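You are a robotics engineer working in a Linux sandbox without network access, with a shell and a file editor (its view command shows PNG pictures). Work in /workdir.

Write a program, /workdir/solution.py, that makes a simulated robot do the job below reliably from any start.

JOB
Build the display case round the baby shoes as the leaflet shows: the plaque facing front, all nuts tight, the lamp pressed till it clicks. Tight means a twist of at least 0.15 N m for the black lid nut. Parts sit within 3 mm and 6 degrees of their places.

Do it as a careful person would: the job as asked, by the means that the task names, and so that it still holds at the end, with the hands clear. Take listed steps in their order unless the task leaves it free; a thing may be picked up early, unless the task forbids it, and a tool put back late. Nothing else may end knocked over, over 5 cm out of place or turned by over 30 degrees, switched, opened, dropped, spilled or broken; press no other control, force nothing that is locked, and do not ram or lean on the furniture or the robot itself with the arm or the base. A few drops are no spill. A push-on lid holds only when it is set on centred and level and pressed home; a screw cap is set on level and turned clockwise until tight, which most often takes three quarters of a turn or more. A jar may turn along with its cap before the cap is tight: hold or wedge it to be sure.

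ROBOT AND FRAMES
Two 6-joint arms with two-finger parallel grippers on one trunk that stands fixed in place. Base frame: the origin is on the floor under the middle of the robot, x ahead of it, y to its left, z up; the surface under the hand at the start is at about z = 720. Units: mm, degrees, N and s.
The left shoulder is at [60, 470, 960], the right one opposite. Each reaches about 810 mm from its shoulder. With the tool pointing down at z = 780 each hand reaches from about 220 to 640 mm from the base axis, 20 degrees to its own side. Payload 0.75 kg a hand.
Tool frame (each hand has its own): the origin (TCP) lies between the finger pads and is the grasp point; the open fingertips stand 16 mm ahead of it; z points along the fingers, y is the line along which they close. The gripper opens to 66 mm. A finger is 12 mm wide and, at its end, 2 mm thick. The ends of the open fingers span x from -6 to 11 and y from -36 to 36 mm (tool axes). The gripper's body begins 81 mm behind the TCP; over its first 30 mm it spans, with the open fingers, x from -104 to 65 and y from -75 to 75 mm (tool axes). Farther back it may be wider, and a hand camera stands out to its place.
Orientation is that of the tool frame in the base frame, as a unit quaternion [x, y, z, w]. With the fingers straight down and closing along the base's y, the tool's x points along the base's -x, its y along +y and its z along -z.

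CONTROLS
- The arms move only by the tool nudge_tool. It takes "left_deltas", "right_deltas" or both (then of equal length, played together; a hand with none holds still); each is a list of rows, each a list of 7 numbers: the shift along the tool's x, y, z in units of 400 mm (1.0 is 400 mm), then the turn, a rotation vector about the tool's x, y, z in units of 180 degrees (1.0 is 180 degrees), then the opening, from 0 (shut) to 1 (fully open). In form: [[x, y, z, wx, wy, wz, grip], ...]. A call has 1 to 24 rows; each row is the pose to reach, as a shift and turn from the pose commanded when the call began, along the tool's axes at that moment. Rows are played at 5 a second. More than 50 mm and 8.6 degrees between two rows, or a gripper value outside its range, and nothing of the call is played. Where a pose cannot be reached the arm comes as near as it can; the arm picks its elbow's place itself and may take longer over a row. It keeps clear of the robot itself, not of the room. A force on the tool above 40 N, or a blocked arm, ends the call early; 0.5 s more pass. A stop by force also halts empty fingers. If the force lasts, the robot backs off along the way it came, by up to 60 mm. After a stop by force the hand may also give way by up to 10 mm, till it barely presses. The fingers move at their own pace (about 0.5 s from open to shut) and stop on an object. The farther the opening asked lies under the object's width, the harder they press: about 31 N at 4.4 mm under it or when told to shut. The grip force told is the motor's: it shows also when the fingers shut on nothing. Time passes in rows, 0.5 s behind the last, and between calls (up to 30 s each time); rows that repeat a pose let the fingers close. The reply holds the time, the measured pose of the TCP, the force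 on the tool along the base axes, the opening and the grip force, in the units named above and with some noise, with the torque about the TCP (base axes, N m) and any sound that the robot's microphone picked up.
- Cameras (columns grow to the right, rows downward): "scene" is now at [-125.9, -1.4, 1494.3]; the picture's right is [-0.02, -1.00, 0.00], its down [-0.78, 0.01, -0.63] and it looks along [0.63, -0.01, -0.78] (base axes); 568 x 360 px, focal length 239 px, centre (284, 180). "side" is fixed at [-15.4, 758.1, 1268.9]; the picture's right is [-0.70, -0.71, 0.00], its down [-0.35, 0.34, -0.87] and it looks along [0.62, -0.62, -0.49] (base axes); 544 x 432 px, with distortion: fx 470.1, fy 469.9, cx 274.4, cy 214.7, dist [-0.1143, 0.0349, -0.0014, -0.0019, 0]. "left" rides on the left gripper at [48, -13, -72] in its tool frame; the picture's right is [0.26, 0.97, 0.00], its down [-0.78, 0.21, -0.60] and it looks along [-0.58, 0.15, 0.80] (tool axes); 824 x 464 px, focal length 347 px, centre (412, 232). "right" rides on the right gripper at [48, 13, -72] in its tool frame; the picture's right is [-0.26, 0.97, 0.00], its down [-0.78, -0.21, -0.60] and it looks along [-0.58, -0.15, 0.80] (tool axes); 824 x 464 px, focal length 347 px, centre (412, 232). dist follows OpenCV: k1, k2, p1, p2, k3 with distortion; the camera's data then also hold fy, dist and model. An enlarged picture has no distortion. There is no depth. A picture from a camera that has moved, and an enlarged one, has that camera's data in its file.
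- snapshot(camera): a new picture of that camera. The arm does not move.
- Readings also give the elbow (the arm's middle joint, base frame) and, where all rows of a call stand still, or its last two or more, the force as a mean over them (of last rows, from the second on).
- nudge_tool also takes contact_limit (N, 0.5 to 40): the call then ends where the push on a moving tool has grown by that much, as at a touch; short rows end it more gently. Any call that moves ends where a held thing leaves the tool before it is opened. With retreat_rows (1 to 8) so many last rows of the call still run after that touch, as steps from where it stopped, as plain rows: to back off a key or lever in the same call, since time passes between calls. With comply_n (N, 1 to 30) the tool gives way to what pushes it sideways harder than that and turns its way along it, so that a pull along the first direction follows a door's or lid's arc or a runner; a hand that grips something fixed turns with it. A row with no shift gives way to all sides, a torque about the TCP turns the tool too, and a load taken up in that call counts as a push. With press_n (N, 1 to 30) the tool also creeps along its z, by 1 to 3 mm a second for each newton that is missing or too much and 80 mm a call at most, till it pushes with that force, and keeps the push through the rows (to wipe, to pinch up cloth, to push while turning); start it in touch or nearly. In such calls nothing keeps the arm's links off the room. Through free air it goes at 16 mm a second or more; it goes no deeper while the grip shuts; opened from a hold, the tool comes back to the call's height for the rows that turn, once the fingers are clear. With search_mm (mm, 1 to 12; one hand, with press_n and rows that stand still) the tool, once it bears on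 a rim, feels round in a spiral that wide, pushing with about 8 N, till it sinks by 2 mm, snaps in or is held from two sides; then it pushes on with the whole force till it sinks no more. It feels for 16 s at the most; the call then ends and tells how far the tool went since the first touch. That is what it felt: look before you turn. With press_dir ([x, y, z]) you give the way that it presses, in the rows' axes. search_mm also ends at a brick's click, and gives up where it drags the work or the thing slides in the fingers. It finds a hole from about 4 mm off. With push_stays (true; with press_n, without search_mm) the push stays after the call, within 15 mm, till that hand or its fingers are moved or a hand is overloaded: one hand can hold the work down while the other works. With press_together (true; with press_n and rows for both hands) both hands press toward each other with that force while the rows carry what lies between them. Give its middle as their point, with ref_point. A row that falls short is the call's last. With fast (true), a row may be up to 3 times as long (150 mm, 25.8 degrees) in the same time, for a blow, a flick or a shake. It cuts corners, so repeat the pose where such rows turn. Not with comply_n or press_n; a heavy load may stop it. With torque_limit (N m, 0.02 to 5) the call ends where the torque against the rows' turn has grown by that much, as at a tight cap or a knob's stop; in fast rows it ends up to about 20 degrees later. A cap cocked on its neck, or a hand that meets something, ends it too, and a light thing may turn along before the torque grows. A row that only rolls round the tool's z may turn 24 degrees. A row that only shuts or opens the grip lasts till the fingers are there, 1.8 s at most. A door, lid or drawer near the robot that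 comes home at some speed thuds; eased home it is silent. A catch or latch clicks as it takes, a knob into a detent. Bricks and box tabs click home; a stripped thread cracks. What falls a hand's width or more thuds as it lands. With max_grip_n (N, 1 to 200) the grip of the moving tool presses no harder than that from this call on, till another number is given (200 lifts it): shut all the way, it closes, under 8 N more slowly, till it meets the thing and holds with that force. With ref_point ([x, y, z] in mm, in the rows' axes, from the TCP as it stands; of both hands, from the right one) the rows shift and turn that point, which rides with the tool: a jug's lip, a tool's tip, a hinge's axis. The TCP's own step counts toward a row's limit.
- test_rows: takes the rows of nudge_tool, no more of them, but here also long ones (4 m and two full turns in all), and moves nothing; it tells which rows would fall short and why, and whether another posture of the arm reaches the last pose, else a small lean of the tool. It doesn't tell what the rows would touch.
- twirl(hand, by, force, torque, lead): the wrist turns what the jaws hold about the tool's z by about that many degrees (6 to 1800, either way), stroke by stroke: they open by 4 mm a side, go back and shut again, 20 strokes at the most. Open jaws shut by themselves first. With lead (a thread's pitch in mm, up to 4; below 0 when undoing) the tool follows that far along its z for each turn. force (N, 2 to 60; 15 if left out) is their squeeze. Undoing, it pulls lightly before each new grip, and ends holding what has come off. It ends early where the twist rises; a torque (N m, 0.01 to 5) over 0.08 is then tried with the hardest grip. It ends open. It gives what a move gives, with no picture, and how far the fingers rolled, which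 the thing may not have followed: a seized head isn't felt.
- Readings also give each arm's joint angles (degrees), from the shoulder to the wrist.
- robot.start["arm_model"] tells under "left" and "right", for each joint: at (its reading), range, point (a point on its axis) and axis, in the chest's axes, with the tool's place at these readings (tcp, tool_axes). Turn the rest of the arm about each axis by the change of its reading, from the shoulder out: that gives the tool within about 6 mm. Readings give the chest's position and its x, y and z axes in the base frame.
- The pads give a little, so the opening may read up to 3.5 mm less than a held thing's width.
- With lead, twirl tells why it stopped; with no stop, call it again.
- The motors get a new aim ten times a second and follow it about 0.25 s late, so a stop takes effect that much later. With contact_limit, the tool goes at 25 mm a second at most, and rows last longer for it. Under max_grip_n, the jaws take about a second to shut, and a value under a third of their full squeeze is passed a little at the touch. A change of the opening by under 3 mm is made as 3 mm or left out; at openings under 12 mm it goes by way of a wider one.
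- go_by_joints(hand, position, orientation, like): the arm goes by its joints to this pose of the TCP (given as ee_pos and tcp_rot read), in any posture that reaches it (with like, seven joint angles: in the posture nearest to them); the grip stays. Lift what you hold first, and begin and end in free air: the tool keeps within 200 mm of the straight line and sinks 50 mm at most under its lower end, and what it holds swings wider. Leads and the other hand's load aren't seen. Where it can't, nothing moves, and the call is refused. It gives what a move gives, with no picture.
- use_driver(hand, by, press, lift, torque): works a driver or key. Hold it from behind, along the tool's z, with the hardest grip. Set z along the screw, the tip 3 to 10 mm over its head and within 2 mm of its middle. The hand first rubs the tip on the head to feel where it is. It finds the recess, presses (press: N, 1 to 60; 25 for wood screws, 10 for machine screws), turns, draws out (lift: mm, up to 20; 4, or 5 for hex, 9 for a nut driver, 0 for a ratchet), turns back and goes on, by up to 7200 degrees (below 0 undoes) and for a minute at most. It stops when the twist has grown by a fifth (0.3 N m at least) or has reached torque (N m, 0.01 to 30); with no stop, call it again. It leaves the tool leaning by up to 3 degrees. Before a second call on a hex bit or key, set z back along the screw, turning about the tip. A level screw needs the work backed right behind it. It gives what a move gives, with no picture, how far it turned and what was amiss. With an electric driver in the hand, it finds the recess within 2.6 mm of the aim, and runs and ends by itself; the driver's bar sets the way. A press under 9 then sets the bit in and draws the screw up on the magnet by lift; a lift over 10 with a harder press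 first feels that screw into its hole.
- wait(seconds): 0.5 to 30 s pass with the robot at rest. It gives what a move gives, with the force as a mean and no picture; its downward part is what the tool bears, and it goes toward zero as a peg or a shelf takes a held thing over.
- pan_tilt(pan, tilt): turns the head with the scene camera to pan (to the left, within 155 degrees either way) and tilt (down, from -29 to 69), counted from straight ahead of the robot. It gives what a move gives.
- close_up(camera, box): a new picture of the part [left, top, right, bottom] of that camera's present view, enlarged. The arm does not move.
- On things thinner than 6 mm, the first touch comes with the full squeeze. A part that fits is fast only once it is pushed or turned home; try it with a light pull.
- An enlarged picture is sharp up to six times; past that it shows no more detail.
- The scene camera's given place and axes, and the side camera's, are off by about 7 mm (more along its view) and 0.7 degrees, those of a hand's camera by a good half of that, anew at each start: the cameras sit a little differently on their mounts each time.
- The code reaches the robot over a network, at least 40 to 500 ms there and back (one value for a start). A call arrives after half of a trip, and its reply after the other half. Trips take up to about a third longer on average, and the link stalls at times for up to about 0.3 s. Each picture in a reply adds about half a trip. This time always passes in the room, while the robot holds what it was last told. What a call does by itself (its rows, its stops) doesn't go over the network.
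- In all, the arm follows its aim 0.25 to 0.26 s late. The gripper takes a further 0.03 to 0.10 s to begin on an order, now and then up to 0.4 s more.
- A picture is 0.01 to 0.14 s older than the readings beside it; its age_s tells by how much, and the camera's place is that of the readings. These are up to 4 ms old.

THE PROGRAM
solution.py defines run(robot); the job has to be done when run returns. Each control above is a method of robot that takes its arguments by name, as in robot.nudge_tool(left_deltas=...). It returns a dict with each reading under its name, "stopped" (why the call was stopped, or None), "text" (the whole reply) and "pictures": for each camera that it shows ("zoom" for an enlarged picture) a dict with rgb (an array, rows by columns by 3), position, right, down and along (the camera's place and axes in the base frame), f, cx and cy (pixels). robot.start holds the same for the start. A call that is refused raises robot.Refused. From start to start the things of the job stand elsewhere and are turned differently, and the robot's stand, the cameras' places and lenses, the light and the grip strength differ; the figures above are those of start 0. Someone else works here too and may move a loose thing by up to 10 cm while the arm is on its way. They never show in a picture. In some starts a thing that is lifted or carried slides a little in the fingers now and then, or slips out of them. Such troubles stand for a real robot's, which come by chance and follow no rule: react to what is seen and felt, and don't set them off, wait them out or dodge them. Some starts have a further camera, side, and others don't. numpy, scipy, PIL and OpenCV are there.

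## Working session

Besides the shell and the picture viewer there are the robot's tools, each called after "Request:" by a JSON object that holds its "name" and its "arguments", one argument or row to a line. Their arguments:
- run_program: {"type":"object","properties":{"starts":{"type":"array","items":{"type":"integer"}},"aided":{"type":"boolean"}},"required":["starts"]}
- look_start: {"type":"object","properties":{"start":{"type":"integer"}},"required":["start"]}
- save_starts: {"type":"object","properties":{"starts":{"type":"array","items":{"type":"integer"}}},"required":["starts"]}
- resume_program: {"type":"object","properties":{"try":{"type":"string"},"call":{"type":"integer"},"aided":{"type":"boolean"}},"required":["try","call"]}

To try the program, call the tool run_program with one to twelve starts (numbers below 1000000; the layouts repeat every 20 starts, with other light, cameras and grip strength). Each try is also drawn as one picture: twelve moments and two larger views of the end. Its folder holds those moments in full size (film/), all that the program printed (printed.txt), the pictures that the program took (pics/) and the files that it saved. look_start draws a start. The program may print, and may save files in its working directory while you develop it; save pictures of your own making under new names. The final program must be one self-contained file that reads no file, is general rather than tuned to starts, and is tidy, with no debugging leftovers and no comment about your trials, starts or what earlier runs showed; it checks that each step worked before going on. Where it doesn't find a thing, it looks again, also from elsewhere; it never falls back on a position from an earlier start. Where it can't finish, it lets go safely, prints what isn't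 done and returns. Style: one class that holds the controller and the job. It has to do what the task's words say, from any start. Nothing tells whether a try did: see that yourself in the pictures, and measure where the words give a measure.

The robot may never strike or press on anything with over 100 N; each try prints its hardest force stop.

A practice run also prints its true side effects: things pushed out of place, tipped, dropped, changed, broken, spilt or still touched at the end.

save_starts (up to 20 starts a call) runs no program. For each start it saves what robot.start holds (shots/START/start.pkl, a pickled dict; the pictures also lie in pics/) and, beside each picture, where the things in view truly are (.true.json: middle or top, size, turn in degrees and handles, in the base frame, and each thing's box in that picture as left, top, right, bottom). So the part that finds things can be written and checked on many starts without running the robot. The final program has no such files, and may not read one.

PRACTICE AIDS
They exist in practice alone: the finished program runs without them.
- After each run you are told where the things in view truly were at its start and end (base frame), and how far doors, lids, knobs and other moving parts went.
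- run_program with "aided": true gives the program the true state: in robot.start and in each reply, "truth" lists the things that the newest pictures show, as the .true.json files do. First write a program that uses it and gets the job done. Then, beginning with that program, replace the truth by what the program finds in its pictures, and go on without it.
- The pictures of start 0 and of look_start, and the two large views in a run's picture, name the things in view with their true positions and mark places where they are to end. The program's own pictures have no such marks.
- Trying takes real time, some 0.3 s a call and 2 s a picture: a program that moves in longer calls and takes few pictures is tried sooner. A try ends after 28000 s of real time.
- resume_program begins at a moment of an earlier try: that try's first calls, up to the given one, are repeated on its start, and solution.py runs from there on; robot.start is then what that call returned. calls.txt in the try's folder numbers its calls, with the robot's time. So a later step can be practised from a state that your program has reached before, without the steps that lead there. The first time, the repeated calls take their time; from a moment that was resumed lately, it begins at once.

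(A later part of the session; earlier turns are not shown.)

Request:
{"name": "run_program", "arguments": {
  "starts": [304,306,308,316,301,302,303,307,312,314,317,319]
}}

```text
start 304: the program ran to its end; ended at 1370 s after 913 calls; force stops 0; side effects: none; picture: runs/023_start304/film.png
truly, at the start (base frame, mm): baby shoe middle [403.0, -185.0, 754.0], turned -90.0 degrees; baby shoe middle [325.0, -185.0, 754.0], turned -90.0 degrees; cedar cube middle [345.0, -338.0, 742.0], turned 73.0 degrees; brass plaque middle [398.0, -315.0, 746.0], turned -90.0 degrees; grooved corner post middle [545.0, 140.0, 771.0], turned -90.0 degrees; grooved corner post middle [545.0, 80.0, 771.0], turned -90.0 degrees; grooved corner post middle [545.0, 20.0, 771.0], turned -90.0 degrees; grooved corner post middle [545.0, -40.0, 771.0], turned -90.0 degrees; green back panel middle [568.0, -220.0, 768.0], turned -90.0 degrees; long clear pane middle [533.0, -220.0, 768.0], turned -90.0 degrees; short clear pane middle [498.0, -220.0, 768.0], turned -90.0 degrees; short clear pane middle [463.0, -220.0, 768.0], turned -90.0 degrees; clear case lid middle [478.0, 330.0, 751.0], turned -90.0 degrees; black lid nut middle [328.0, 442.0, 736.0], turned -90.0 degrees; black lid nut middle [328.0, 389.0, 736.0], turned -90.0 degrees; black lid nut middle [313.0, 333.0, 736.0], turned 171.0 degrees
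truly, at the end (base frame, mm): baby shoe middle [389.0, -110.0, 766.0], turned -87.0 degrees; baby shoe middle [430.0, 79.0, 773.0], turned -90.0 degrees; cedar cube middle [426.0, -21.0, 756.0], turned -90.0 degrees; brass plaque middle [362.0, -17.0, 764.0], turned -175.0 degrees; grooved corner post middle [468.0, 155.0, 788.0], turned -179.0 degrees; grooved corner post middle [328.0, -55.0, 788.0], turned -180.0 degrees; grooved corner post middle [328.0, 155.0, 788.0], turned 89.0 degrees; grooved corner post middle [468.0, -55.0, 788.0], turned -92.0 degrees; green back panel middle [468.0, 50.0, 790.0], turned -90.0 degrees; long clear pane middle [533.0, -220.0, 768.0], turned -90.0 degrees; short clear pane middle [498.0, -220.0, 768.0], turned -90.0 degrees; short clear pane middle [398.0, 154.0, 790.0], turned 0.0 degrees; clear case lid middle [478.0, 330.0, 751.0], turned -90.0 degrees; black lid nut middle [328.0, 442.0, 736.0], turned -90.0 degrees; black lid nut middle [328.0, 389.0, 736.0], turned -90.0 degrees; black lid nut middle [313.0, 333.0, 736.0], turned 171.0 degrees
Setback: dropped on purpose.
Setback: dropped on purpose.
Setback: no shoe is found within reach.
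Setback: no shoe is found within reach.
Setback: no shoe is found within reach.
Setback: no shoe is found within reach.
Setback: dropped on purpose.
Setback: no plaque is found within reach.
Setback: no plaque is found within reach.
Setback: it found no way there; nothing moved.
Setback: the plaque does not sit in its place.
Setback: dropped on purpose.
Setback: dropped on purpose.
Setback: dropped on purpose.
Setback: dropped on purpose.
Setback: dropped on purpose.
Not done: shoe, plaque, short pane, long pane, lid, nut, nut, nut, nut, lamp.

start 306: the program ran to its end; ended at 1108 s after 657 calls; force stops 0; side effects: none; picture: runs/023_start306/film.png
truly, at the start (base frame, mm): baby shoe middle [453.0, -285.0, 754.0], turned -90.0 degrees; baby shoe middle [375.0, -285.0, 754.0], turned -90.0 degrees; cedar cube middle [577.0, -454.0, 742.0], turned -31.0 degrees; brass plaque middle [448.0, -415.0, 746.0], turned -90.0 degrees; grooved corner post middle [595.0, 40.0, 771.0], turned -90.0 degrees; grooved corner post middle [595.0, -20.0, 771.0], turned -90.0 degrees; grooved corner post middle [595.0, -80.0, 771.0], turned -90.0 degrees; grooved corner post middle [595.0, -140.0, 771.0], turned -90.0 degrees; green back panel middle [618.0, -320.0, 768.0], turned -90.0 degrees; long clear pane middle [583.0, -320.0, 768.0], turned -90.0 degrees; short clear pane middle [548.0, -320.0, 768.0], turned -90.0 degrees; short clear pane middle [513.0, -320.0, 768.0], turned -90.0 degrees; clear case lid middle [528.0, 230.0, 751.0], turned -90.0 degrees; black lid nut middle [378.0, 342.0, 736.0], turned -90.0 degrees; black lid nut middle [378.0, 289.0, 736.0], turned -90.0 degrees; black lid nut middle [380.0, 223.0, 736.0], turned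 134.0 degrees
truly, at the end (base frame, mm): baby shoe middle [415.0, -23.0, 772.0], turned -90.0 degrees; baby shoe middle [480.0, -22.0, 772.0], turned -90.0 degrees; cedar cube middle [565.0, -393.0, 742.0], turned -60.0 degrees; brass plaque middle [412.0, -121.0, 760.0], turned -90.0 degrees; grooved corner post middle [594.0, 86.0, 751.0], turned -90.0 degrees; grooved corner post middle [595.0, 26.0, 753.0], turned -90.0 degrees; grooved corner post middle [596.0, -36.0, 753.0], turned -90.0 degrees; grooved corner post middle [558.0, -86.0, 740.0], turned -164.0 degrees; green back panel middle [618.0, -320.0, 768.0], turned -90.0 degrees; long clear pane middle [583.0, -320.0, 768.0], turned -90.0 degrees; short clear pane middle [548.0, -320.0, 768.0], turned -90.0 degrees; short clear pane middle [513.0, -320.0, 768.0], turned -90.0 degrees; clear case lid middle [528.0, 230.0, 751.0], turned -90.0 degrees; black lid nut middle [378.0, 342.0, 736.0], turned -90.0 degrees; black lid nut middle [378.0, 289.0, 736.0], turned -90.0 degrees; black lid nut middle [380.0, 223.0, 736.0], turned 134.0 degrees
Setback: dropped on purpose.
Setback: the shoe is not where it was.
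Setback: dropped on purpose.
Setback: dropped on purpose.
Setback: no plaque is found within reach.
Setback: dropped on purpose.
Setback: no cube is found within reach.
Setback: the cube is not where it was.
Setback: the cube is not where it was.
Setback: no cube is found within reach.
Setback: dropped on purpose.
Setback: the post is not where it was.
Setback: the post is not where it was.
Setback: the post is not where it was.
Setback: the post is not where it was.
Setback: no post is found within reach.
Setback: no post is found within reach.
Setback: no post is found within reach.
Setback: no post is found within reach.
Setback: no post is found within reach.
Setback: no post is found within reach.
Setback: no post is found within reach.
Setback: no post is found within reach.
Setback: no post is found within reach.
Setback: no post is found within reach.
Setback: no post is found within reach.
Setback: no post is found within reach.
Setback: no post is found within reach.
Setback: no post is found within reach.
Setback: no post is found within reach.
Not done: cube, post, post, post, post, green panel, short pane, short pane, long pane, lid, nut, nut, nut, nut, lamp.

start 308: the program ran to its end; ended at 1658 s after 1039 calls; force stops 0; side effects: case pane right is still touched; case pane right does not stay where it was left; picture: runs/023_start308/film.png
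truly, at the start (base frame, mm): baby shoe middle [453.0, -235.0, 754.0], turned -90.0 degrees; baby shoe middle [375.0, -235.0, 754.0], turned -90.0 degrees; cedar cube middle [365.0, -439.0, 732.0], turned -27.0 degrees; brass plaque middle [448.0, -365.0, 746.0], turned -90.0 degrees; grooved corner post middle [595.0, 90.0, 771.0], turned -90.0 degrees; grooved corner post middle [595.0, 30.0, 771.0], turned -90.0 degrees; grooved corner post middle [595.0, -30.0, 771.0], turned -90.0 degrees; grooved corner post middle [595.0, -90.0, 771.0], turned -90.0 degrees; green back panel middle [618.0, -270.0, 768.0], turned -90.0 degrees; long clear pane middle [583.0, -270.0, 768.0], turned -90.0 degrees; short clear pane middle [548.0, -270.0, 768.0], turned -90.0 degrees; short clear pane middle [513.0, -270.0, 768.0], turned -90.0 degrees; clear case lid middle [528.0, 280.0, 751.0], turned -90.0 degrees; black lid nut middle [378.0, 392.0, 736.0], turned -90.0 degrees; black lid nut middle [378.0, 339.0, 736.0], turned -90.0 degrees; black lid nut middle [378.0, 286.0, 736.0], turned -90.0 degrees
truly, at the end (base frame, mm): baby shoe middle [416.0, 25.0, 772.0], turned -90.0 degrees; baby shoe middle [479.0, 26.0, 772.0], turned -90.0 degrees; cedar cube middle [476.0, -70.0, 756.0], turned 90.0 degrees; brass plaque middle [413.0, -70.0, 760.0], turned -90.0 degrees; grooved corner post middle [518.0, 106.0, 788.0], turned -90.0 degrees; grooved corner post middle [563.0, 6.0, 753.0], turned -82.0 degrees; grooved corner post middle [378.0, -105.0, 788.0], turned -90.0 degrees; grooved corner post middle [518.0, -105.0, 788.0], turned -91.0 degrees; green back panel middle [519.0, 1.0, 790.0], turned -90.0 degrees; long clear pane middle [583.0, -270.0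, 768.0], turned -90.0 degrees; short clear pane middle [548.0, -270.0, 768.0], turned -90.0 degrees; short clear pane middle [447.0, 103.0, 892.0], turned -180.0 degrees; clear case lid middle [528.0, 280.0, 751.0], turned -90.0 degrees; black lid nut middle [378.0, 392.0, 736.0], turned -90.0 degrees; black lid nut middle [378.0, 339.0, 736.0], turned -90.0 degrees; black lid nut middle [378.0, 286.0, 736.0], turned -90.0 degrees
Setback: dropped on purpose.
Setback: the shoe is not where it was.
Setback: dropped on purpose.
Setback: dropped on purpose.
Setback: dropped on purpose.
Setback: dropped on purpose.
Setback: dropped on purpose.
Setback: dropped on purpose.
Setback: no post is found within reach.
Setback: no post is found within reach.
Setback: no post is found within reach.
Setback: no post is found within reach.
Setback: no post is found within reach.
Setback: dropped on purpose.
Traceback (most recent call last):
  File "solution.py", line 2065, in attempt
    try: job.build()
         ~~~~~~~~~^^
  File "solution.py", line 1953, in build
    self.persist(self.complete, spot)
    ~~~~~~~~~~~~^^^^^^^^^^^^^^^^^^^^^
  File "solution.py", line 2037, in persist
    try: super().persist(work,*a,tries=5)
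         ~~~~~~~~~~~~~~~^^^^^^^^^^^^^^^^^
  File "solution.py", line 1916, in persist
    return work(*arguments)
  File "solution.py", line 1933, in complete
    self.fill(spot)
    ~~~~~~~~~^^^^^^
  File "solution.py", line 1822, in fill
    self.carry(plan)
    ~~~~~~~~~~^^^^^^
  File "solution.py", line 1793, in carry
    self.insert(arm, plan.spot, plan.seat)
    ~~~~~~~~~~~^^^^^^^^^^^^^^^^^^^^^^^^^^^
  File "solution.py", line 1706, in insert
    self.study(arm, *guides, thing)
    ~~~~~~~~~~^^^^^^^^^^^^^^^^^^^^^
  File "solution.py", line 908, in study
    return np.any(seen + [self.check(self.close_up(self.head, self.base, *things), things), self.look(arm, *things)], 0)
                                     ~~~~~~~~~~~~~^^^^^^^^^^^^^^^^^^^^^^^^^^^^^^^
  File "solution.py", line 852, in close_up
    corners = np.vstack([apply(where(thing), thing.kind.solids) for thing in things]).reshape(-1, 3)
                                             ^^^^^^^^^^
AttributeError: 'NoneType' object has no attribute 'kind'

start 316: the program ran to its end; ended at 1834 s after 877 calls; force stops 0; side effects: case pane left is still touched; picture: runs/023_start316/film.png
truly, at the start (base frame, mm): baby shoe middle [403.0, -335.0, 754.0], turned -90.0 degrees; baby shoe middle [325.0, -335.0, 754.0], turned -90.0 degrees; cedar cube middle [329.0, -506.0, 742.0], turned 45.0 degrees; brass plaque middle [398.0, -465.0, 746.0], turned -90.0 degrees; grooved corner post middle [545.0, -10.0, 771.0], turned -90.0 degrees; grooved corner post middle [545.0, -70.0, 771.0], turned -90.0 degrees; grooved corner post middle [545.0, -130.0, 771.0], turned -90.0 degrees; grooved corner post middle [545.0, -190.0, 771.0], turned -90.0 degrees; green back panel middle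 [568.0, -370.0, 768.0], turned -90.0 degrees; long clear pane middle [533.0, -370.0, 768.0], turned -90.0 degrees; short clear pane middle [498.0, -370.0, 768.0], turned -90.0 degrees; short clear pane middle [463.0, -370.0, 768.0], turned -90.0 degrees; clear case lid middle [478.0, 180.0, 751.0], turned -90.0 degrees; black lid nut middle [328.0, 292.0, 736.0], turned -90.0 degrees; black lid nut middle [328.0, 239.0, 736.0], turned -90.0 degrees; black lid nut middle [328.0, 186.0, 736.0], turned -90.0 degrees
truly, at the end (base frame, mm): baby shoe middle [429.0, -73.0, 772.0], turned -90.0 degrees; baby shoe middle [366.0, -74.0, 772.0], turned -90.0 degrees; cedar cube middle [426.0, -171.0, 756.0], turned -90.0 degrees; brass plaque middle [378.0, -290.0, 746.0], turned -91.0 degrees; grooved corner post middle [328.0, -205.0, 788.0], turned -90.0 degrees; grooved corner post middle [468.0, 4.0, 788.0], turned 180.0 degrees; grooved corner post middle [511.0, -68.0, 753.0], turned -90.0 degrees; grooved corner post middle [467.0, -205.0, 788.0], turned 180.0 degrees; green back panel middle [468.0, -100.0, 790.0], turned -90.0 degrees; long clear pane middle [533.0, -370.0, 768.0], turned -90.0 degrees; short clear pane middle [397.0, 5.0, 905.0], turned -1.0 degrees; short clear pane middle [463.0, -369.0, 768.0], turned -90.0 degrees; clear case lid middle [478.0, 180.0, 751.0], turned -90.0 degrees; black lid nut middle [328.0, 292.0, 736.0], turned -90.0 degrees; black lid nut middle [328.0, 239.0, 736.0], turned -90.0 degrees; black lid nut middle [328.0, 186.0, 736.0], turned -90.0 degrees
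Setback: dropped on purpose.
Setback: dropped on purpose.
Setback: dropped on purpose.
Setback: no plaque is found within reach.
Setback: no plaque is found within reach.
Setback: no plaque is found within reach.
Setback: no plaque is found within reach.
Setback: dropped on purpose.
Setback: dropped on purpose.
Setback: dropped on purpose.
Setback: the post is not where it was.
Setback: dropped on purpose.
Setback: the post is not where it was.
Setback: no post is found within reach.
Setback: the post is not where it was.
Setback: no post is found within reach.
Setback: the post is not where it was.
Setback: dropped on purpose.
Traceback (most recent call last):
  File "solution.py", line 2065, in attempt
    try: job.build()
         ~~~~~~~~~^^
  File "solution.py", line 1953, in build
    self.persist(self.complete, spot)
    ~~~~~~~~~~~~^^^^^^^^^^^^^^^^^^^^^
  File "solution.py", line 2037, in persist
    try: super().persist(work,*a,tries=5)
         ~~~~~~~~~~~~~~~^^^^^^^^^^^^^^^^^
  File "solution.py", line 1916, in persist
    return work(*arguments)
  File "solution.py", line 1933, in complete
    self.fill(spot)
    ~~~~~~~~~^^^^^^
  File "solution.py", line 1822, in fill
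    self.carry(plan)
    ~~~~~~~~~~^^^^^^
  File "solution.py", line 1793, in carry
    self.insert(arm, plan.spot, plan.seat)
    ~~~~~~~~~~~^^^^^^^^^^^^^^^^^^^^^^^^^^^
  File "solution.py", line 1706, in insert
    self.study(arm, *guides, thing)
    ~~~~~~~~~~^^^^^^^^^^^^^^^^^^^^^
  File "solution.py", line 908, in study
    return np.any(seen + [self.check(self.close_up(self.head, self.base, *things), things), self.look(arm, *things)], 0)
                                     ~~~~~~~~~~~~~^^^^^^^^^^^^^^^^^^^^^^^^^^^^^^^
  File "solution.py", line 852, in close_up
    corners = np.vstack([apply(where(thing), thing.kind.solids) for thing in things]).reshape(-1, 3)
                                             ^^^^^^^^^^
AttributeError: 'NoneType' object has no attribute 'kind'

start 301: the program ran to its end; ended at 711 s after 466 calls; force stops 0; side effects: none; picture: runs/023_start301/film.png
truly, at the start (base frame, mm): baby shoe middle [353.0, -335.0, 754.0], turned -90.0 degrees; baby shoe middle [275.0, -335.0, 754.0], turned -90.0 degrees; cedar cube middle [312.0, -487.0, 742.0], turned -80.0 degrees; brass plaque middle [348.0, -465.0, 746.0], turned -90.0 degrees; grooved corner post middle [495.0, -10.0, 771.0], turned -90.0 degrees; grooved corner post middle [495.0, -70.0, 771.0], turned -90.0 degrees; grooved corner post middle [495.0, -130.0, 771.0], turned -90.0 degrees; grooved corner post middle [495.0, -190.0, 771.0], turned -90.0 degrees; green back panel middle [518.0, -370.0, 768.0], turned -90.0 degrees; long clear pane middle [483.0, -370.0, 768.0], turned -90.0 degrees; short clear pane middle [448.0, -370.0, 768.0], turned -90.0 degrees; short clear pane middle [413.0, -370.0, 768.0], turned -90.0 degrees; clear case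 lid middle [428.0, 180.0, 751.0], turned -90.0 degrees; black lid nut middle [278.0, 292.0, 736.0], turned -90.0 degrees; black lid nut middle [278.0, 239.0, 736.0], turned -90.0 degrees; black lid nut middle [278.0, 186.0, 736.0], turned -90.0 degrees
truly, at the end (base frame, mm): baby shoe middle [317.0, -75.0, 772.0], turned -90.0 degrees; baby shoe middle [380.0, -73.0, 772.0], turned -89.0 degrees; cedar cube middle [376.0, -171.0, 756.0], turned 0.0 degrees; brass plaque middle [313.0, -171.0, 760.0], turned -90.0 degrees; grooved corner post middle [278.0, 4.0, 788.0], turned -180.0 degrees; grooved corner post middle [278.0, -206.0, 788.0], turned -180.0 degrees; grooved corner post middle [417.0, 5.0, 788.0], turned -180.0 degrees; grooved corner post middle [418.0, -205.0, 788.0], turned 0.0 degrees; green back panel middle [518.0, -370.0, 768.0], turned -90.0 degrees; long clear pane middle [483.0, -370.0, 768.0], turned -90.0 degrees; short clear pane middle [448.0, -370.0, 768.0], turned -90.0 degrees; short clear pane middle [413.0, -370.0, 768.0], turned -90.0 degrees; clear case lid middle [428.0, 180.0, 751.0], turned -90.0 degrees; black lid nut middle [278.0, 292.0, 736.0], turned -90.0 degrees; black lid nut middle [278.0, 239.0, 736.0], turned -90.0 degrees; black lid nut middle [278.0, 186.0, 736.0], turned -90.0 degrees
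Setback: dropped on purpose.
Setback: dropped on purpose.
Setback: dropped on purpose.
Setback: the fingers do not get round the plaque.
Setback: no plaque is found within reach.
Setback: dropped on purpose.
Setback: dropped on purpose.
Setback: dropped on purpose.
Setback: dropped on purpose.
Not done: green panel, short pane, short pane, long pane, lid, nut, nut, nut, nut, lamp.

start 302: the program ran to its end; ended at 834 s after 467 calls; force stops 0; side effects: none; picture: runs/023_start302/film.png
truly, at the start (base frame, mm): baby shoe middle [403.0, -135.0, 754.0], turned -90.0 degrees; baby shoe middle [325.0, -135.0, 754.0], turned -90.0 degrees; cedar cube middle [512.0, -348.0, 732.0], turned -161.0 degrees; brass plaque middle [398.0, -265.0, 746.0], turned -90.0 degrees; grooved corner post middle [545.0, 190.0, 771.0], turned -90.0 degrees; grooved corner post middle [545.0, 130.0, 771.0], turned -90.0 degrees; grooved corner post middle [545.0, 70.0, 771.0], turned -90.0 degrees; grooved corner post middle [545.0, 10.0, 771.0], turned -90.0 degrees; green back panel middle [568.0, -170.0, 768.0], turned -90.0 degrees; long clear pane middle [533.0, -170.0, 768.0], turned -90.0 degrees; short clear pane middle [498.0, -170.0, 768.0], turned -90.0 degrees; short clear pane middle [463.0, -170.0, 768.0], turned -90.0 degrees; clear case lid middle [478.0, 380.0, 751.0], turned -90.0 degrees; black lid nut middle [312.0, 496.0, 736.0], turned -107.0 degrees; black lid nut middle [328.0, 439.0, 736.0], turned -90.0 degrees; black lid nut middle [328.0, 386.0, 736.0], turned -90.0 degrees
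truly, at the end (base frame, mm): baby shoe middle [367.0, 126.0, 773.0], turned -90.0 degrees; baby shoe middle [431.0, 127.0, 772.0], turned -90.0 degrees; cedar cube middle [426.0, 29.0, 756.0], turned -154.0 degrees; brass plaque middle [386.0, -173.0, 746.0], turned -90.0 degrees; grooved corner post middle [468.0, 205.0, 788.0], turned 0.0 degrees; grooved corner post middle [468.0, -5.0, 788.0], turned -90.0 degrees; grooved corner post middle [328.0, -5.0, 788.0], turned 0.0 degrees; grooved corner post middle [328.0, 205.0, 788.0], turned 90.0 degrees; green back panel middle [568.0, -170.0, 768.0], turned -90.0 degrees; long clear pane middle [533.0, -170.0, 768.0], turned -90.0 degrees; short clear pane middle [498.0, -170.0, 768.0], turned -90.0 degrees; short clear pane middle [463.0, -170.0, 768.0], turned -90.0 degrees; clear case lid middle [478.0, 380.0, 751.0], turned -90.0 degrees; black lid nut middle [312.0, 496.0, 736.0], turned -107.0 degrees; black lid nut middle [328.0, 439.0, 736.0], turned -90.0 degrees; black lid nut middle [328.0, 386.0, 736.0], turned -90.0 degrees
Setback: dropped on purpose.
Setback: dropped on purpose.
Setback: the shoe is not where it was.
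Setback: dropped on purpose.
Setback: the plaque is not where it was.
Setback: no plaque is found within reach.
Setback: no plaque is found within reach.
Setback: no plaque is found within reach.
Setback: dropped on purpose.
Setback: dropped on purpose.
Setback: dropped on purpose.
Setback: the post slipped out of the fingers.
Not done: plaque, green panel, short pane, short pane, long pane, lid, nut, nut, nut, nut, lamp.

start 303: the program ran to its end; ended at 1219 s after 697 calls; force stops 0; side effects: none; picture: runs/023_start303/film.png
truly, at the start (base frame, mm): baby shoe middle [437.0, -237.0, 754.0], turned 88.0 degrees; baby shoe middle [375.0, -235.0, 754.0], turned -90.0 degrees; cedar cube middle [510.0, -446.0, 732.0], turned 17.0 degrees; brass plaque middle [448.0, -365.0, 746.0], turned -90.0 degrees; grooved corner post middle [595.0, 90.0, 771.0], turned -90.0 degrees; grooved corner post middle [595.0, 30.0, 771.0], turned -90.0 degrees; grooved corner post middle [595.0, -30.0, 771.0], turned -90.0 degrees; grooved corner post middle [595.0, -90.0, 771.0], turned -90.0 degrees; green back panel middle [618.0, -270.0, 768.0], turned -90.0 degrees; long clear pane middle [583.0, -270.0, 768.0], turned -90.0 degrees; short clear pane middle [548.0, -270.0, 768.0], turned -90.0 degrees; short clear pane middle [513.0, -270.0, 768.0], turned -90.0 degrees; clear case lid middle [528.0, 280.0, 751.0], turned -90.0 degrees; black lid nut middle [378.0, 392.0, 736.0], turned -90.0 degrees; black lid nut middle [378.0, 339.0, 736.0], turned -90.0 degrees; black lid nut middle [378.0, 286.0, 736.0], turned -90.0 degrees
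truly, at the end (base frame, mm): baby shoe middle [479.0, 27.0, 773.0], turned -90.0 degrees; baby shoe middle [417.0, 27.0, 772.0], turned -90.0 degrees; cedar cube middle [476.0, -72.0, 756.0], turned -90.0 degrees; brass plaque middle [412.0, -71.0, 760.0], turned -90.0 degrees; grooved corner post middle [518.0, 105.0, 788.0], turned -90.0 degrees; grooved corner post middle [378.0, -105.0, 788.0], turned -180.0 degrees; grooved corner post middle [518.0, -105.0, 788.0], turned 0.0 degrees; grooved corner post middle [570.0, -31.0, 740.0], turned 112.0 degrees; green back panel middle [618.0, -270.0, 768.0], turned -90.0 degrees; long clear pane middle [583.0, -270.0, 768.0], turned -90.0 degrees; short clear pane middle [548.0, -270.0, 768.0], turned -90.0 degrees; short clear pane middle [513.0, -270.0, 768.0], turned -90.0 degrees; clear case lid middle [528.0, 280.0, 751.0], turned -90.0 degrees; black lid nut middle [378.0, 392.0, 736.0], turned -90.0 degrees; black lid nut middle [378.0, 339.0, 736.0], turned -90.0 degrees; black lid nut middle [378.0, 286.0, 736.0], turned -90.0 degrees
Setback: dropped on purpose.
Setback: dropped on purpose.
Setback: dropped on purpose.
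Setback: the plaque is not where it was.
Setback: dropped on purpose.
Setback: dropped on purpose.
Setback: dropped on purpose.
Setback: dropped on purpose.
Setback: no post is found within reach.
Setback: no post is found within reach.
Setback: no post is found within reach.
Setback: no post is found within reach.
Setback: no post is found within reach.
Not done: post, green panel, short pane, short pane, long pane, lid, nut, nut, nut, nut, lamp.

start 307: the program ran to its end; ended at 888 s after 457 calls; force stops 0; side effects: none; picture: runs/023_start307/film.png
truly, at the start (base frame, mm): baby shoe middle [353.0, -185.0, 754.0], turned -90.0 degrees; baby shoe middle [275.0, -185.0, 754.0], turned -90.0 degrees; cedar cube middle [290.0, -386.0, 736.0], turned 158.0 degrees; brass plaque middle [348.0, -315.0, 746.0], turned -90.0 degrees; grooved corner post middle [495.0, 140.0, 771.0], turned -90.0 degrees; grooved corner post middle [495.0, 80.0, 771.0], turned -90.0 degrees; grooved corner post middle [495.0, 20.0, 771.0], turned -90.0 degrees; grooved corner post middle [495.0, -40.0, 771.0], turned -90.0 degrees; green back panel middle [518.0, -220.0, 768.0], turned -90.0 degrees; long clear pane middle [483.0, -220.0, 768.0], turned -90.0 degrees; short clear pane middle [448.0, -220.0, 768.0], turned -90.0 degrees; short clear pane middle [413.0, -220.0, 768.0], turned -90.0 degrees; clear case lid middle [428.0, 330.0, 751.0], turned -90.0 degrees; black lid nut middle [288.0, 454.0, 736.0], turned 76.0 degrees; black lid nut middle [278.0, 389.0, 736.0], turned -90.0 degrees; black lid nut middle [276.0, 349.0, 736.0], turned 57.0 degrees
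truly, at the end (base frame, mm): baby shoe middle [316.0, 77.0, 772.0], turned -91.0 degrees; baby shoe middle [380.0, 77.0, 772.0], turned -90.0 degrees; cedar cube middle [376.0, -21.0, 756.0], turned -119.0 degrees; brass plaque middle [352.0, -305.0, 751.0], turned -94.0 degrees; grooved corner post middle [418.0, 155.0, 788.0], turned 0.0 degrees; grooved corner post middle [278.0, -55.0, 788.0], turned -90.0 degrees; grooved corner post middle [278.0, 155.0, 788.0], turned 90.0 degrees; grooved corner post middle [418.0, -55.0, 788.0], turned -180.0 degrees; green back panel middle [518.0, -220.0, 768.0], turned -90.0 degrees; long clear pane middle [483.0, -220.0, 768.0], turned -90.0 degrees; short clear pane middle [448.0, -220.0, 768.0], turned -90.0 degrees; short clear pane middle [413.0, -220.0, 768.0], turned -90.0 degrees; clear case lid middle [428.0, 330.0, 751.0], turned -90.0 degrees; black lid nut middle [288.0, 454.0, 736.0], turned 77.0 degrees; black lid nut middle [278.0, 389.0, 736.0], turned -90.0 degrees; black lid nut middle [276.0, 349.0, 736.0], turned 57.0 degrees
Setback: dropped on purpose.
Setback: dropped on purpose.
Setback: dropped on purpose.
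Setback: the plaque is not where it was.
Setback: the plaque is not where it was.
Setback: the plaque is not where it was.
Setback: the plaque is not where it was.
Setback: dropped on purpose.
Setback: dropped on purpose.
Setback: dropped on purpose.
Setback: dropped on purpose.
Not done: plaque, green panel, short pane, short pane, long pane, lid, nut, nut, nut, nut, lamp.

start 312: the program ran to its end; ended at 867 s after 629 calls; force stops 0; side effects: none; picture: runs/023_start312/film.png
truly, at the start (base frame, mm): baby shoe middle [453.0, -135.0, 754.0], turned -90.0 degrees; baby shoe middle [375.0, -135.0, 754.0], turned -90.0 degrees; cedar cube middle [407.0, -296.0, 742.0], turned 34.0 degrees; brass plaque middle [448.0, -265.0, 746.0], turned -90.0 degrees; grooved corner post middle [595.0, 190.0, 771.0], turned -90.0 degrees; grooved corner post middle [595.0, 130.0, 771.0], turned -90.0 degrees; grooved corner post middle [595.0, 70.0, 771.0], turned -90.0 degrees; grooved corner post middle [595.0, 10.0, 771.0], turned -90.0 degrees; green back panel middle [618.0, -170.0, 768.0], turned -90.0 degrees; long clear pane middle [583.0, -170.0, 768.0], turned -90.0 degrees; short clear pane middle [548.0, -170.0, 768.0], turned -90.0 degrees; short clear pane middle [513.0, -170.0, 768.0], turned -90.0 degrees; clear case lid middle [528.0, 380.0, 751.0], turned -90.0 degrees; black lid nut middle [378.0, 492.0, 736.0], turned -90.0 degrees; black lid nut middle [394.0, 453.0, 736.0], turned -144.0 degrees; black lid nut middle [378.0, 386.0, 736.0], turned -90.0 degrees
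truly, at the end (base frame, mm): baby shoe middle [415.0, 127.0, 772.0], turned -90.0 degrees; baby shoe middle [479.0, 125.0, 772.0], turned -90.0 degrees; cedar cube middle [476.0, 30.0, 756.0], turned 90.0 degrees; brass plaque middle [412.0, 28.0, 760.0], turned -90.0 degrees; grooved corner post middle [518.0, -5.0, 788.0], turned -89.0 degrees; grooved corner post middle [518.0, 205.0, 788.0], turned -89.0 degrees; grooved corner post middle [378.0, -5.0, 788.0], turned -180.0 degrees; grooved corner post middle [378.0, 205.0, 788.0], turned 0.0 degrees; green back panel middle [518.0, 100.0, 790.0], turned -90.0 degrees; long clear pane middle [583.0, -170.0, 768.0], turned -90.0 degrees; short clear pane middle [548.0, -170.0, 768.0], turned -90.0 degrees; short clear pane middle [448.0, 204.0, 790.0], turned 180.0 degrees; clear case lid middle [528.0, 380.0, 751.0], turned -90.0 degrees; black lid nut middle [378.0, 492.0, 736.0], turned -90.0 degrees; black lid nut middle [394.0, 453.0, 736.0], turned -144.0 degrees; black lid nut middle [378.0, 386.0, 736.0], turned -90.0 degrees
Setback: dropped on purpose.
Setback: dropped on purpose.
Setback: dropped on purpose.
Setback: dropped on purpose.
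Setback: dropped on purpose.
Setback: dropped on purpose.
Setback: dropped on purpose.
Setback: dropped on purpose.
Not done: short pane, long pane, lid, nut, nut, nut, nut, lamp.

start 314: the program ran to its end; ended at 799 s after 429 calls; force stops 0; side effects: none; picture: runs/023_start314/film.png
truly, at the start (base frame, mm): baby shoe middle [403.0, -335.0, 754.0], turned -90.0 degrees; baby shoe middle [325.0, -335.0, 754.0], turned -90.0 degrees; cedar cube middle [361.0, -462.0, 742.0], turned 31.0 degrees; brass plaque middle [398.0, -465.0, 746.0], turned -90.0 degrees; grooved corner post middle [545.0, -10.0, 771.0], turned -90.0 degrees; grooved corner post middle [545.0, -70.0, 771.0], turned -90.0 degrees; grooved corner post middle [545.0, -130.0, 771.0], turned -90.0 degrees; grooved corner post middle [545.0, -190.0, 771.0], turned -90.0 degrees; green back panel middle [568.0, -370.0, 768.0], turned -90.0 degrees; long clear pane middle [533.0, -370.0, 768.0], turned -90.0 degrees; short clear pane middle [498.0, -370.0, 768.0], turned -90.0 degrees; short clear pane middle [463.0, -370.0, 768.0], turned -90.0 degrees; clear case lid middle [478.0, 180.0, 751.0], turned -90.0 degrees; black lid nut middle [328.0, 292.0, 736.0], turned -90.0 degrees; black lid nut middle [328.0, 239.0, 736.0], turned -90.0 degrees; black lid nut middle [328.0, 186.0, 736.0], turned -90.0 degrees
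truly, at the end (base frame, mm): baby shoe middle [366.0, -73.0, 772.0], turned -90.0 degrees; baby shoe middle [432.0, -71.0, 774.0], turned -90.0 degrees; cedar cube middle [426.0, -171.0, 756.0], turned 91.0 degrees; brass plaque middle [409.0, -323.0, 732.0], turned 9.0 degrees; grooved corner post middle [328.0, 5.0, 788.0], turned -90.0 degrees; grooved corner post middle [328.0, -205.0, 788.0], turned 90.0 degrees; grooved corner post middle [468.0, 5.0, 788.0], turned 0.0 degrees; grooved corner post middle [468.0, -205.0, 788.0], turned 180.0 degrees; green back panel middle [568.0, -370.0, 768.0], turned -90.0 degrees; long clear pane middle [533.0, -370.0, 768.0], turned -90.0 degrees; short clear pane middle [498.0, -370.0, 768.0], turned -90.0 degrees; short clear pane middle [463.0, -370.0, 768.0], turned -90.0 degrees; clear case lid middle [478.0, 180.0, 751.0], turned -90.0 degrees; black lid nut middle [328.0, 292.0, 736.0], turned -90.0 degrees; black lid nut middle [328.0, 239.0, 736.0], turned -90.0 degrees; black lid nut middle [328.0, 186.0, 736.0], turned -90.0 degrees
Setback: dropped on purpose.
Setback: dropped on purpose.
Setback: dropped on purpose.
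Setback: no plaque is found within reach.
Setback: no plaque is found within reach.
Setback: no plaque is found within reach.
Setback: no plaque is found within reach.
Setback: dropped on purpose.
Setback: dropped on purpose.
Setback: dropped on purpose.
Setback: dropped on purpose.
Not done: plaque, green panel, short pane, short pane, long pane, lid, nut, nut, nut, nut, lamp.

start 317: the program ran to its end; ended at 763 s after 484 calls; force stops 0; side effects: none; picture: runs/023_start317/film.png
truly, at the start (base frame, mm): baby shoe middle [353.0, -235.0, 754.0], turned -90.0 degrees; baby shoe middle [275.0, -235.0, 754.0], turned -90.0 degrees; cedar cube middle [468.0, -130.0, 742.0], turned -86.0 degrees; brass plaque middle [348.0, -365.0, 746.0], turned -90.0 degrees; grooved corner post middle [495.0, 90.0, 771.0], turned -90.0 degrees; grooved corner post middle [495.0, 30.0, 771.0], turned -90.0 degrees; grooved corner post middle [495.0, -30.0, 771.0], turned -90.0 degrees; grooved corner post middle [495.0, -90.0, 771.0], turned -90.0 degrees; green back panel middle [518.0, -270.0, 768.0], turned -90.0 degrees; long clear pane middle [483.0, -270.0, 768.0], turned -90.0 degrees; short clear pane middle [448.0, -270.0, 768.0], turned -90.0 degrees; short clear pane middle [413.0, -270.0, 768.0], turned -90.0 degrees; clear case lid middle [428.0, 280.0, 751.0], turned -90.0 degrees; black lid nut middle [278.0, 392.0, 736.0], turned -90.0 degrees; black lid nut middle [278.0, 339.0, 736.0], turned -90.0 degrees; black lid nut middle [278.0, 286.0, 736.0], turned -90.0 degrees
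truly, at the end (base frame, mm): baby shoe middle [316.0, 25.0, 772.0], turned -90.0 degrees; baby shoe middle [380.0, 25.0, 772.0], turned -90.0 degrees; cedar cube middle [377.0, -71.0, 756.0], turned -180.0 degrees; brass plaque middle [312.0, -71.0, 760.0], turned -90.0 degrees; grooved corner post middle [418.0, 105.0, 788.0], turned -90.0 degrees; grooved corner post middle [278.0, 105.0, 788.0], turned 90.0 degrees; grooved corner post middle [278.0, -105.0, 788.0], turned -180.0 degrees; grooved corner post middle [418.0, -105.0, 788.0], turned -90.0 degrees; green back panel middle [518.0, -270.0, 768.0], turned -90.0 degrees; long clear pane middle [483.0, -270.0, 768.0], turned -90.0 degrees; short clear pane middle [448.0, -270.0, 768.0], turned -90.0 degrees; short clear pane middle [413.0, -270.0, 768.0], turned -90.0 degrees; clear case lid middle [428.0, 280.0, 751.0], turned -90.0 degrees; black lid nut middle [278.0, 392.0, 736.0], turned -90.0 degrees; black lid nut middle [278.0, 339.0, 736.0], turned -90.0 degrees; black lid nut middle [278.0, 286.0, 736.0], turned -90.0 degrees
Setback: dropped on purpose.
Setback: the shoe is not where it was.
Setback: dropped on purpose.
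Setback: dropped on purpose.
Setback: dropped on purpose.
Setback: dropped on purpose.
Setback: dropped on purpose.
Setback: dropped on purpose.
Not done: green panel, short pane, short pane, long pane, lid, nut, nut, nut, nut, lamp.

start 319: the program ran to its end; ended at 1400 s after 887 calls; force stops 1, the hardest at 40 N; side effects: none; picture: runs/023_start319/film.png
truly, at the start (base frame, mm): baby shoe middle [453.0, -185.0, 754.0], turned -90.0 degrees; baby shoe middle [375.0, -185.0, 754.0], turned -90.0 degrees; cedar cube middle [296.0, -295.0, 732.0], turned 68.0 degrees; brass plaque middle [448.0, -315.0, 746.0], turned -90.0 degrees; grooved corner post middle [595.0, 140.0, 771.0], turned -90.0 degrees; grooved corner post middle [595.0, 80.0, 771.0], turned -90.0 degrees; grooved corner post middle [595.0, 20.0, 771.0], turned -90.0 degrees; grooved corner post middle [595.0, -40.0, 771.0], turned -90.0 degrees; green back panel middle [618.0, -220.0, 768.0], turned -90.0 degrees; long clear pane middle [583.0, -220.0, 768.0], turned -90.0 degrees; short clear pane middle [548.0, -220.0, 768.0], turned -90.0 degrees; short clear pane middle [513.0, -220.0, 768.0], turned -90.0 degrees; clear case lid middle [528.0, 330.0, 751.0], turned -90.0 degrees; black lid nut middle [378.0, 442.0, 736.0], turned -90.0 degrees; black lid nut middle [378.0, 389.0, 736.0], turned -90.0 degrees; black lid nut middle [395.0, 333.0, 736.0], turned 71.0 degrees
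truly, at the end (base frame, mm): baby shoe middle [415.0, -132.0, 765.0], turned -55.0 degrees; baby shoe middle [464.0, 55.0, 772.0], turned -93.0 degrees; cedar cube middle [455.0, -43.0, 756.0], turned -93.0 degrees; brass plaque middle [389.0, -40.0, 760.0], turned -93.0 degrees; grooved corner post middle [505.0, 130.0, 788.0], turned -93.0 degrees; grooved corner post middle [356.0, -72.0, 788.0], turned -93.0 degrees; grooved corner post middle [365.0, 137.0, 788.0], turned 177.0 degrees; grooved corner post middle [495.0, -79.0, 788.0], turned -93.0 degrees; green back panel middle [618.0, -220.0, 768.0], turned -90.0 degrees; long clear pane middle [583.0, -220.0, 768.0], turned -90.0 degrees; short clear pane middle [548.0, -220.0, 768.0], turned -90.0 degrees; short clear pane middle [513.0, -220.0, 768.0], turned -90.0 degrees; clear case lid middle [528.0, 330.0, 751.0], turned -90.0 degrees; black lid nut middle [378.0, 442.0, 736.0], turned -90.0 degrees; black lid nut middle [378.0, 389.0, 736.0], turned -90.0 degrees; black lid nut middle [395.0, 333.0, 736.0], turned 71.0 degrees
Setback: dropped on purpose.
Setback: dropped on purpose.
Setback: no shoe is found within reach.
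Setback: no shoe is found within reach.
Setback: no shoe is found within reach.
Setback: no shoe is found within reach.
Setback: dropped on purpose.
Setback: dropped on purpose.
Setback: the cube does not go in.
Setback: the fingers do not get round the cube.
Setback: dropped on purpose.
Setback: dropped on purpose.
Setback: dropped on purpose.
Not done: shoe, green panel, short pane, short pane, long pane, lid, nut, nut, nut, nut, lamp.
```

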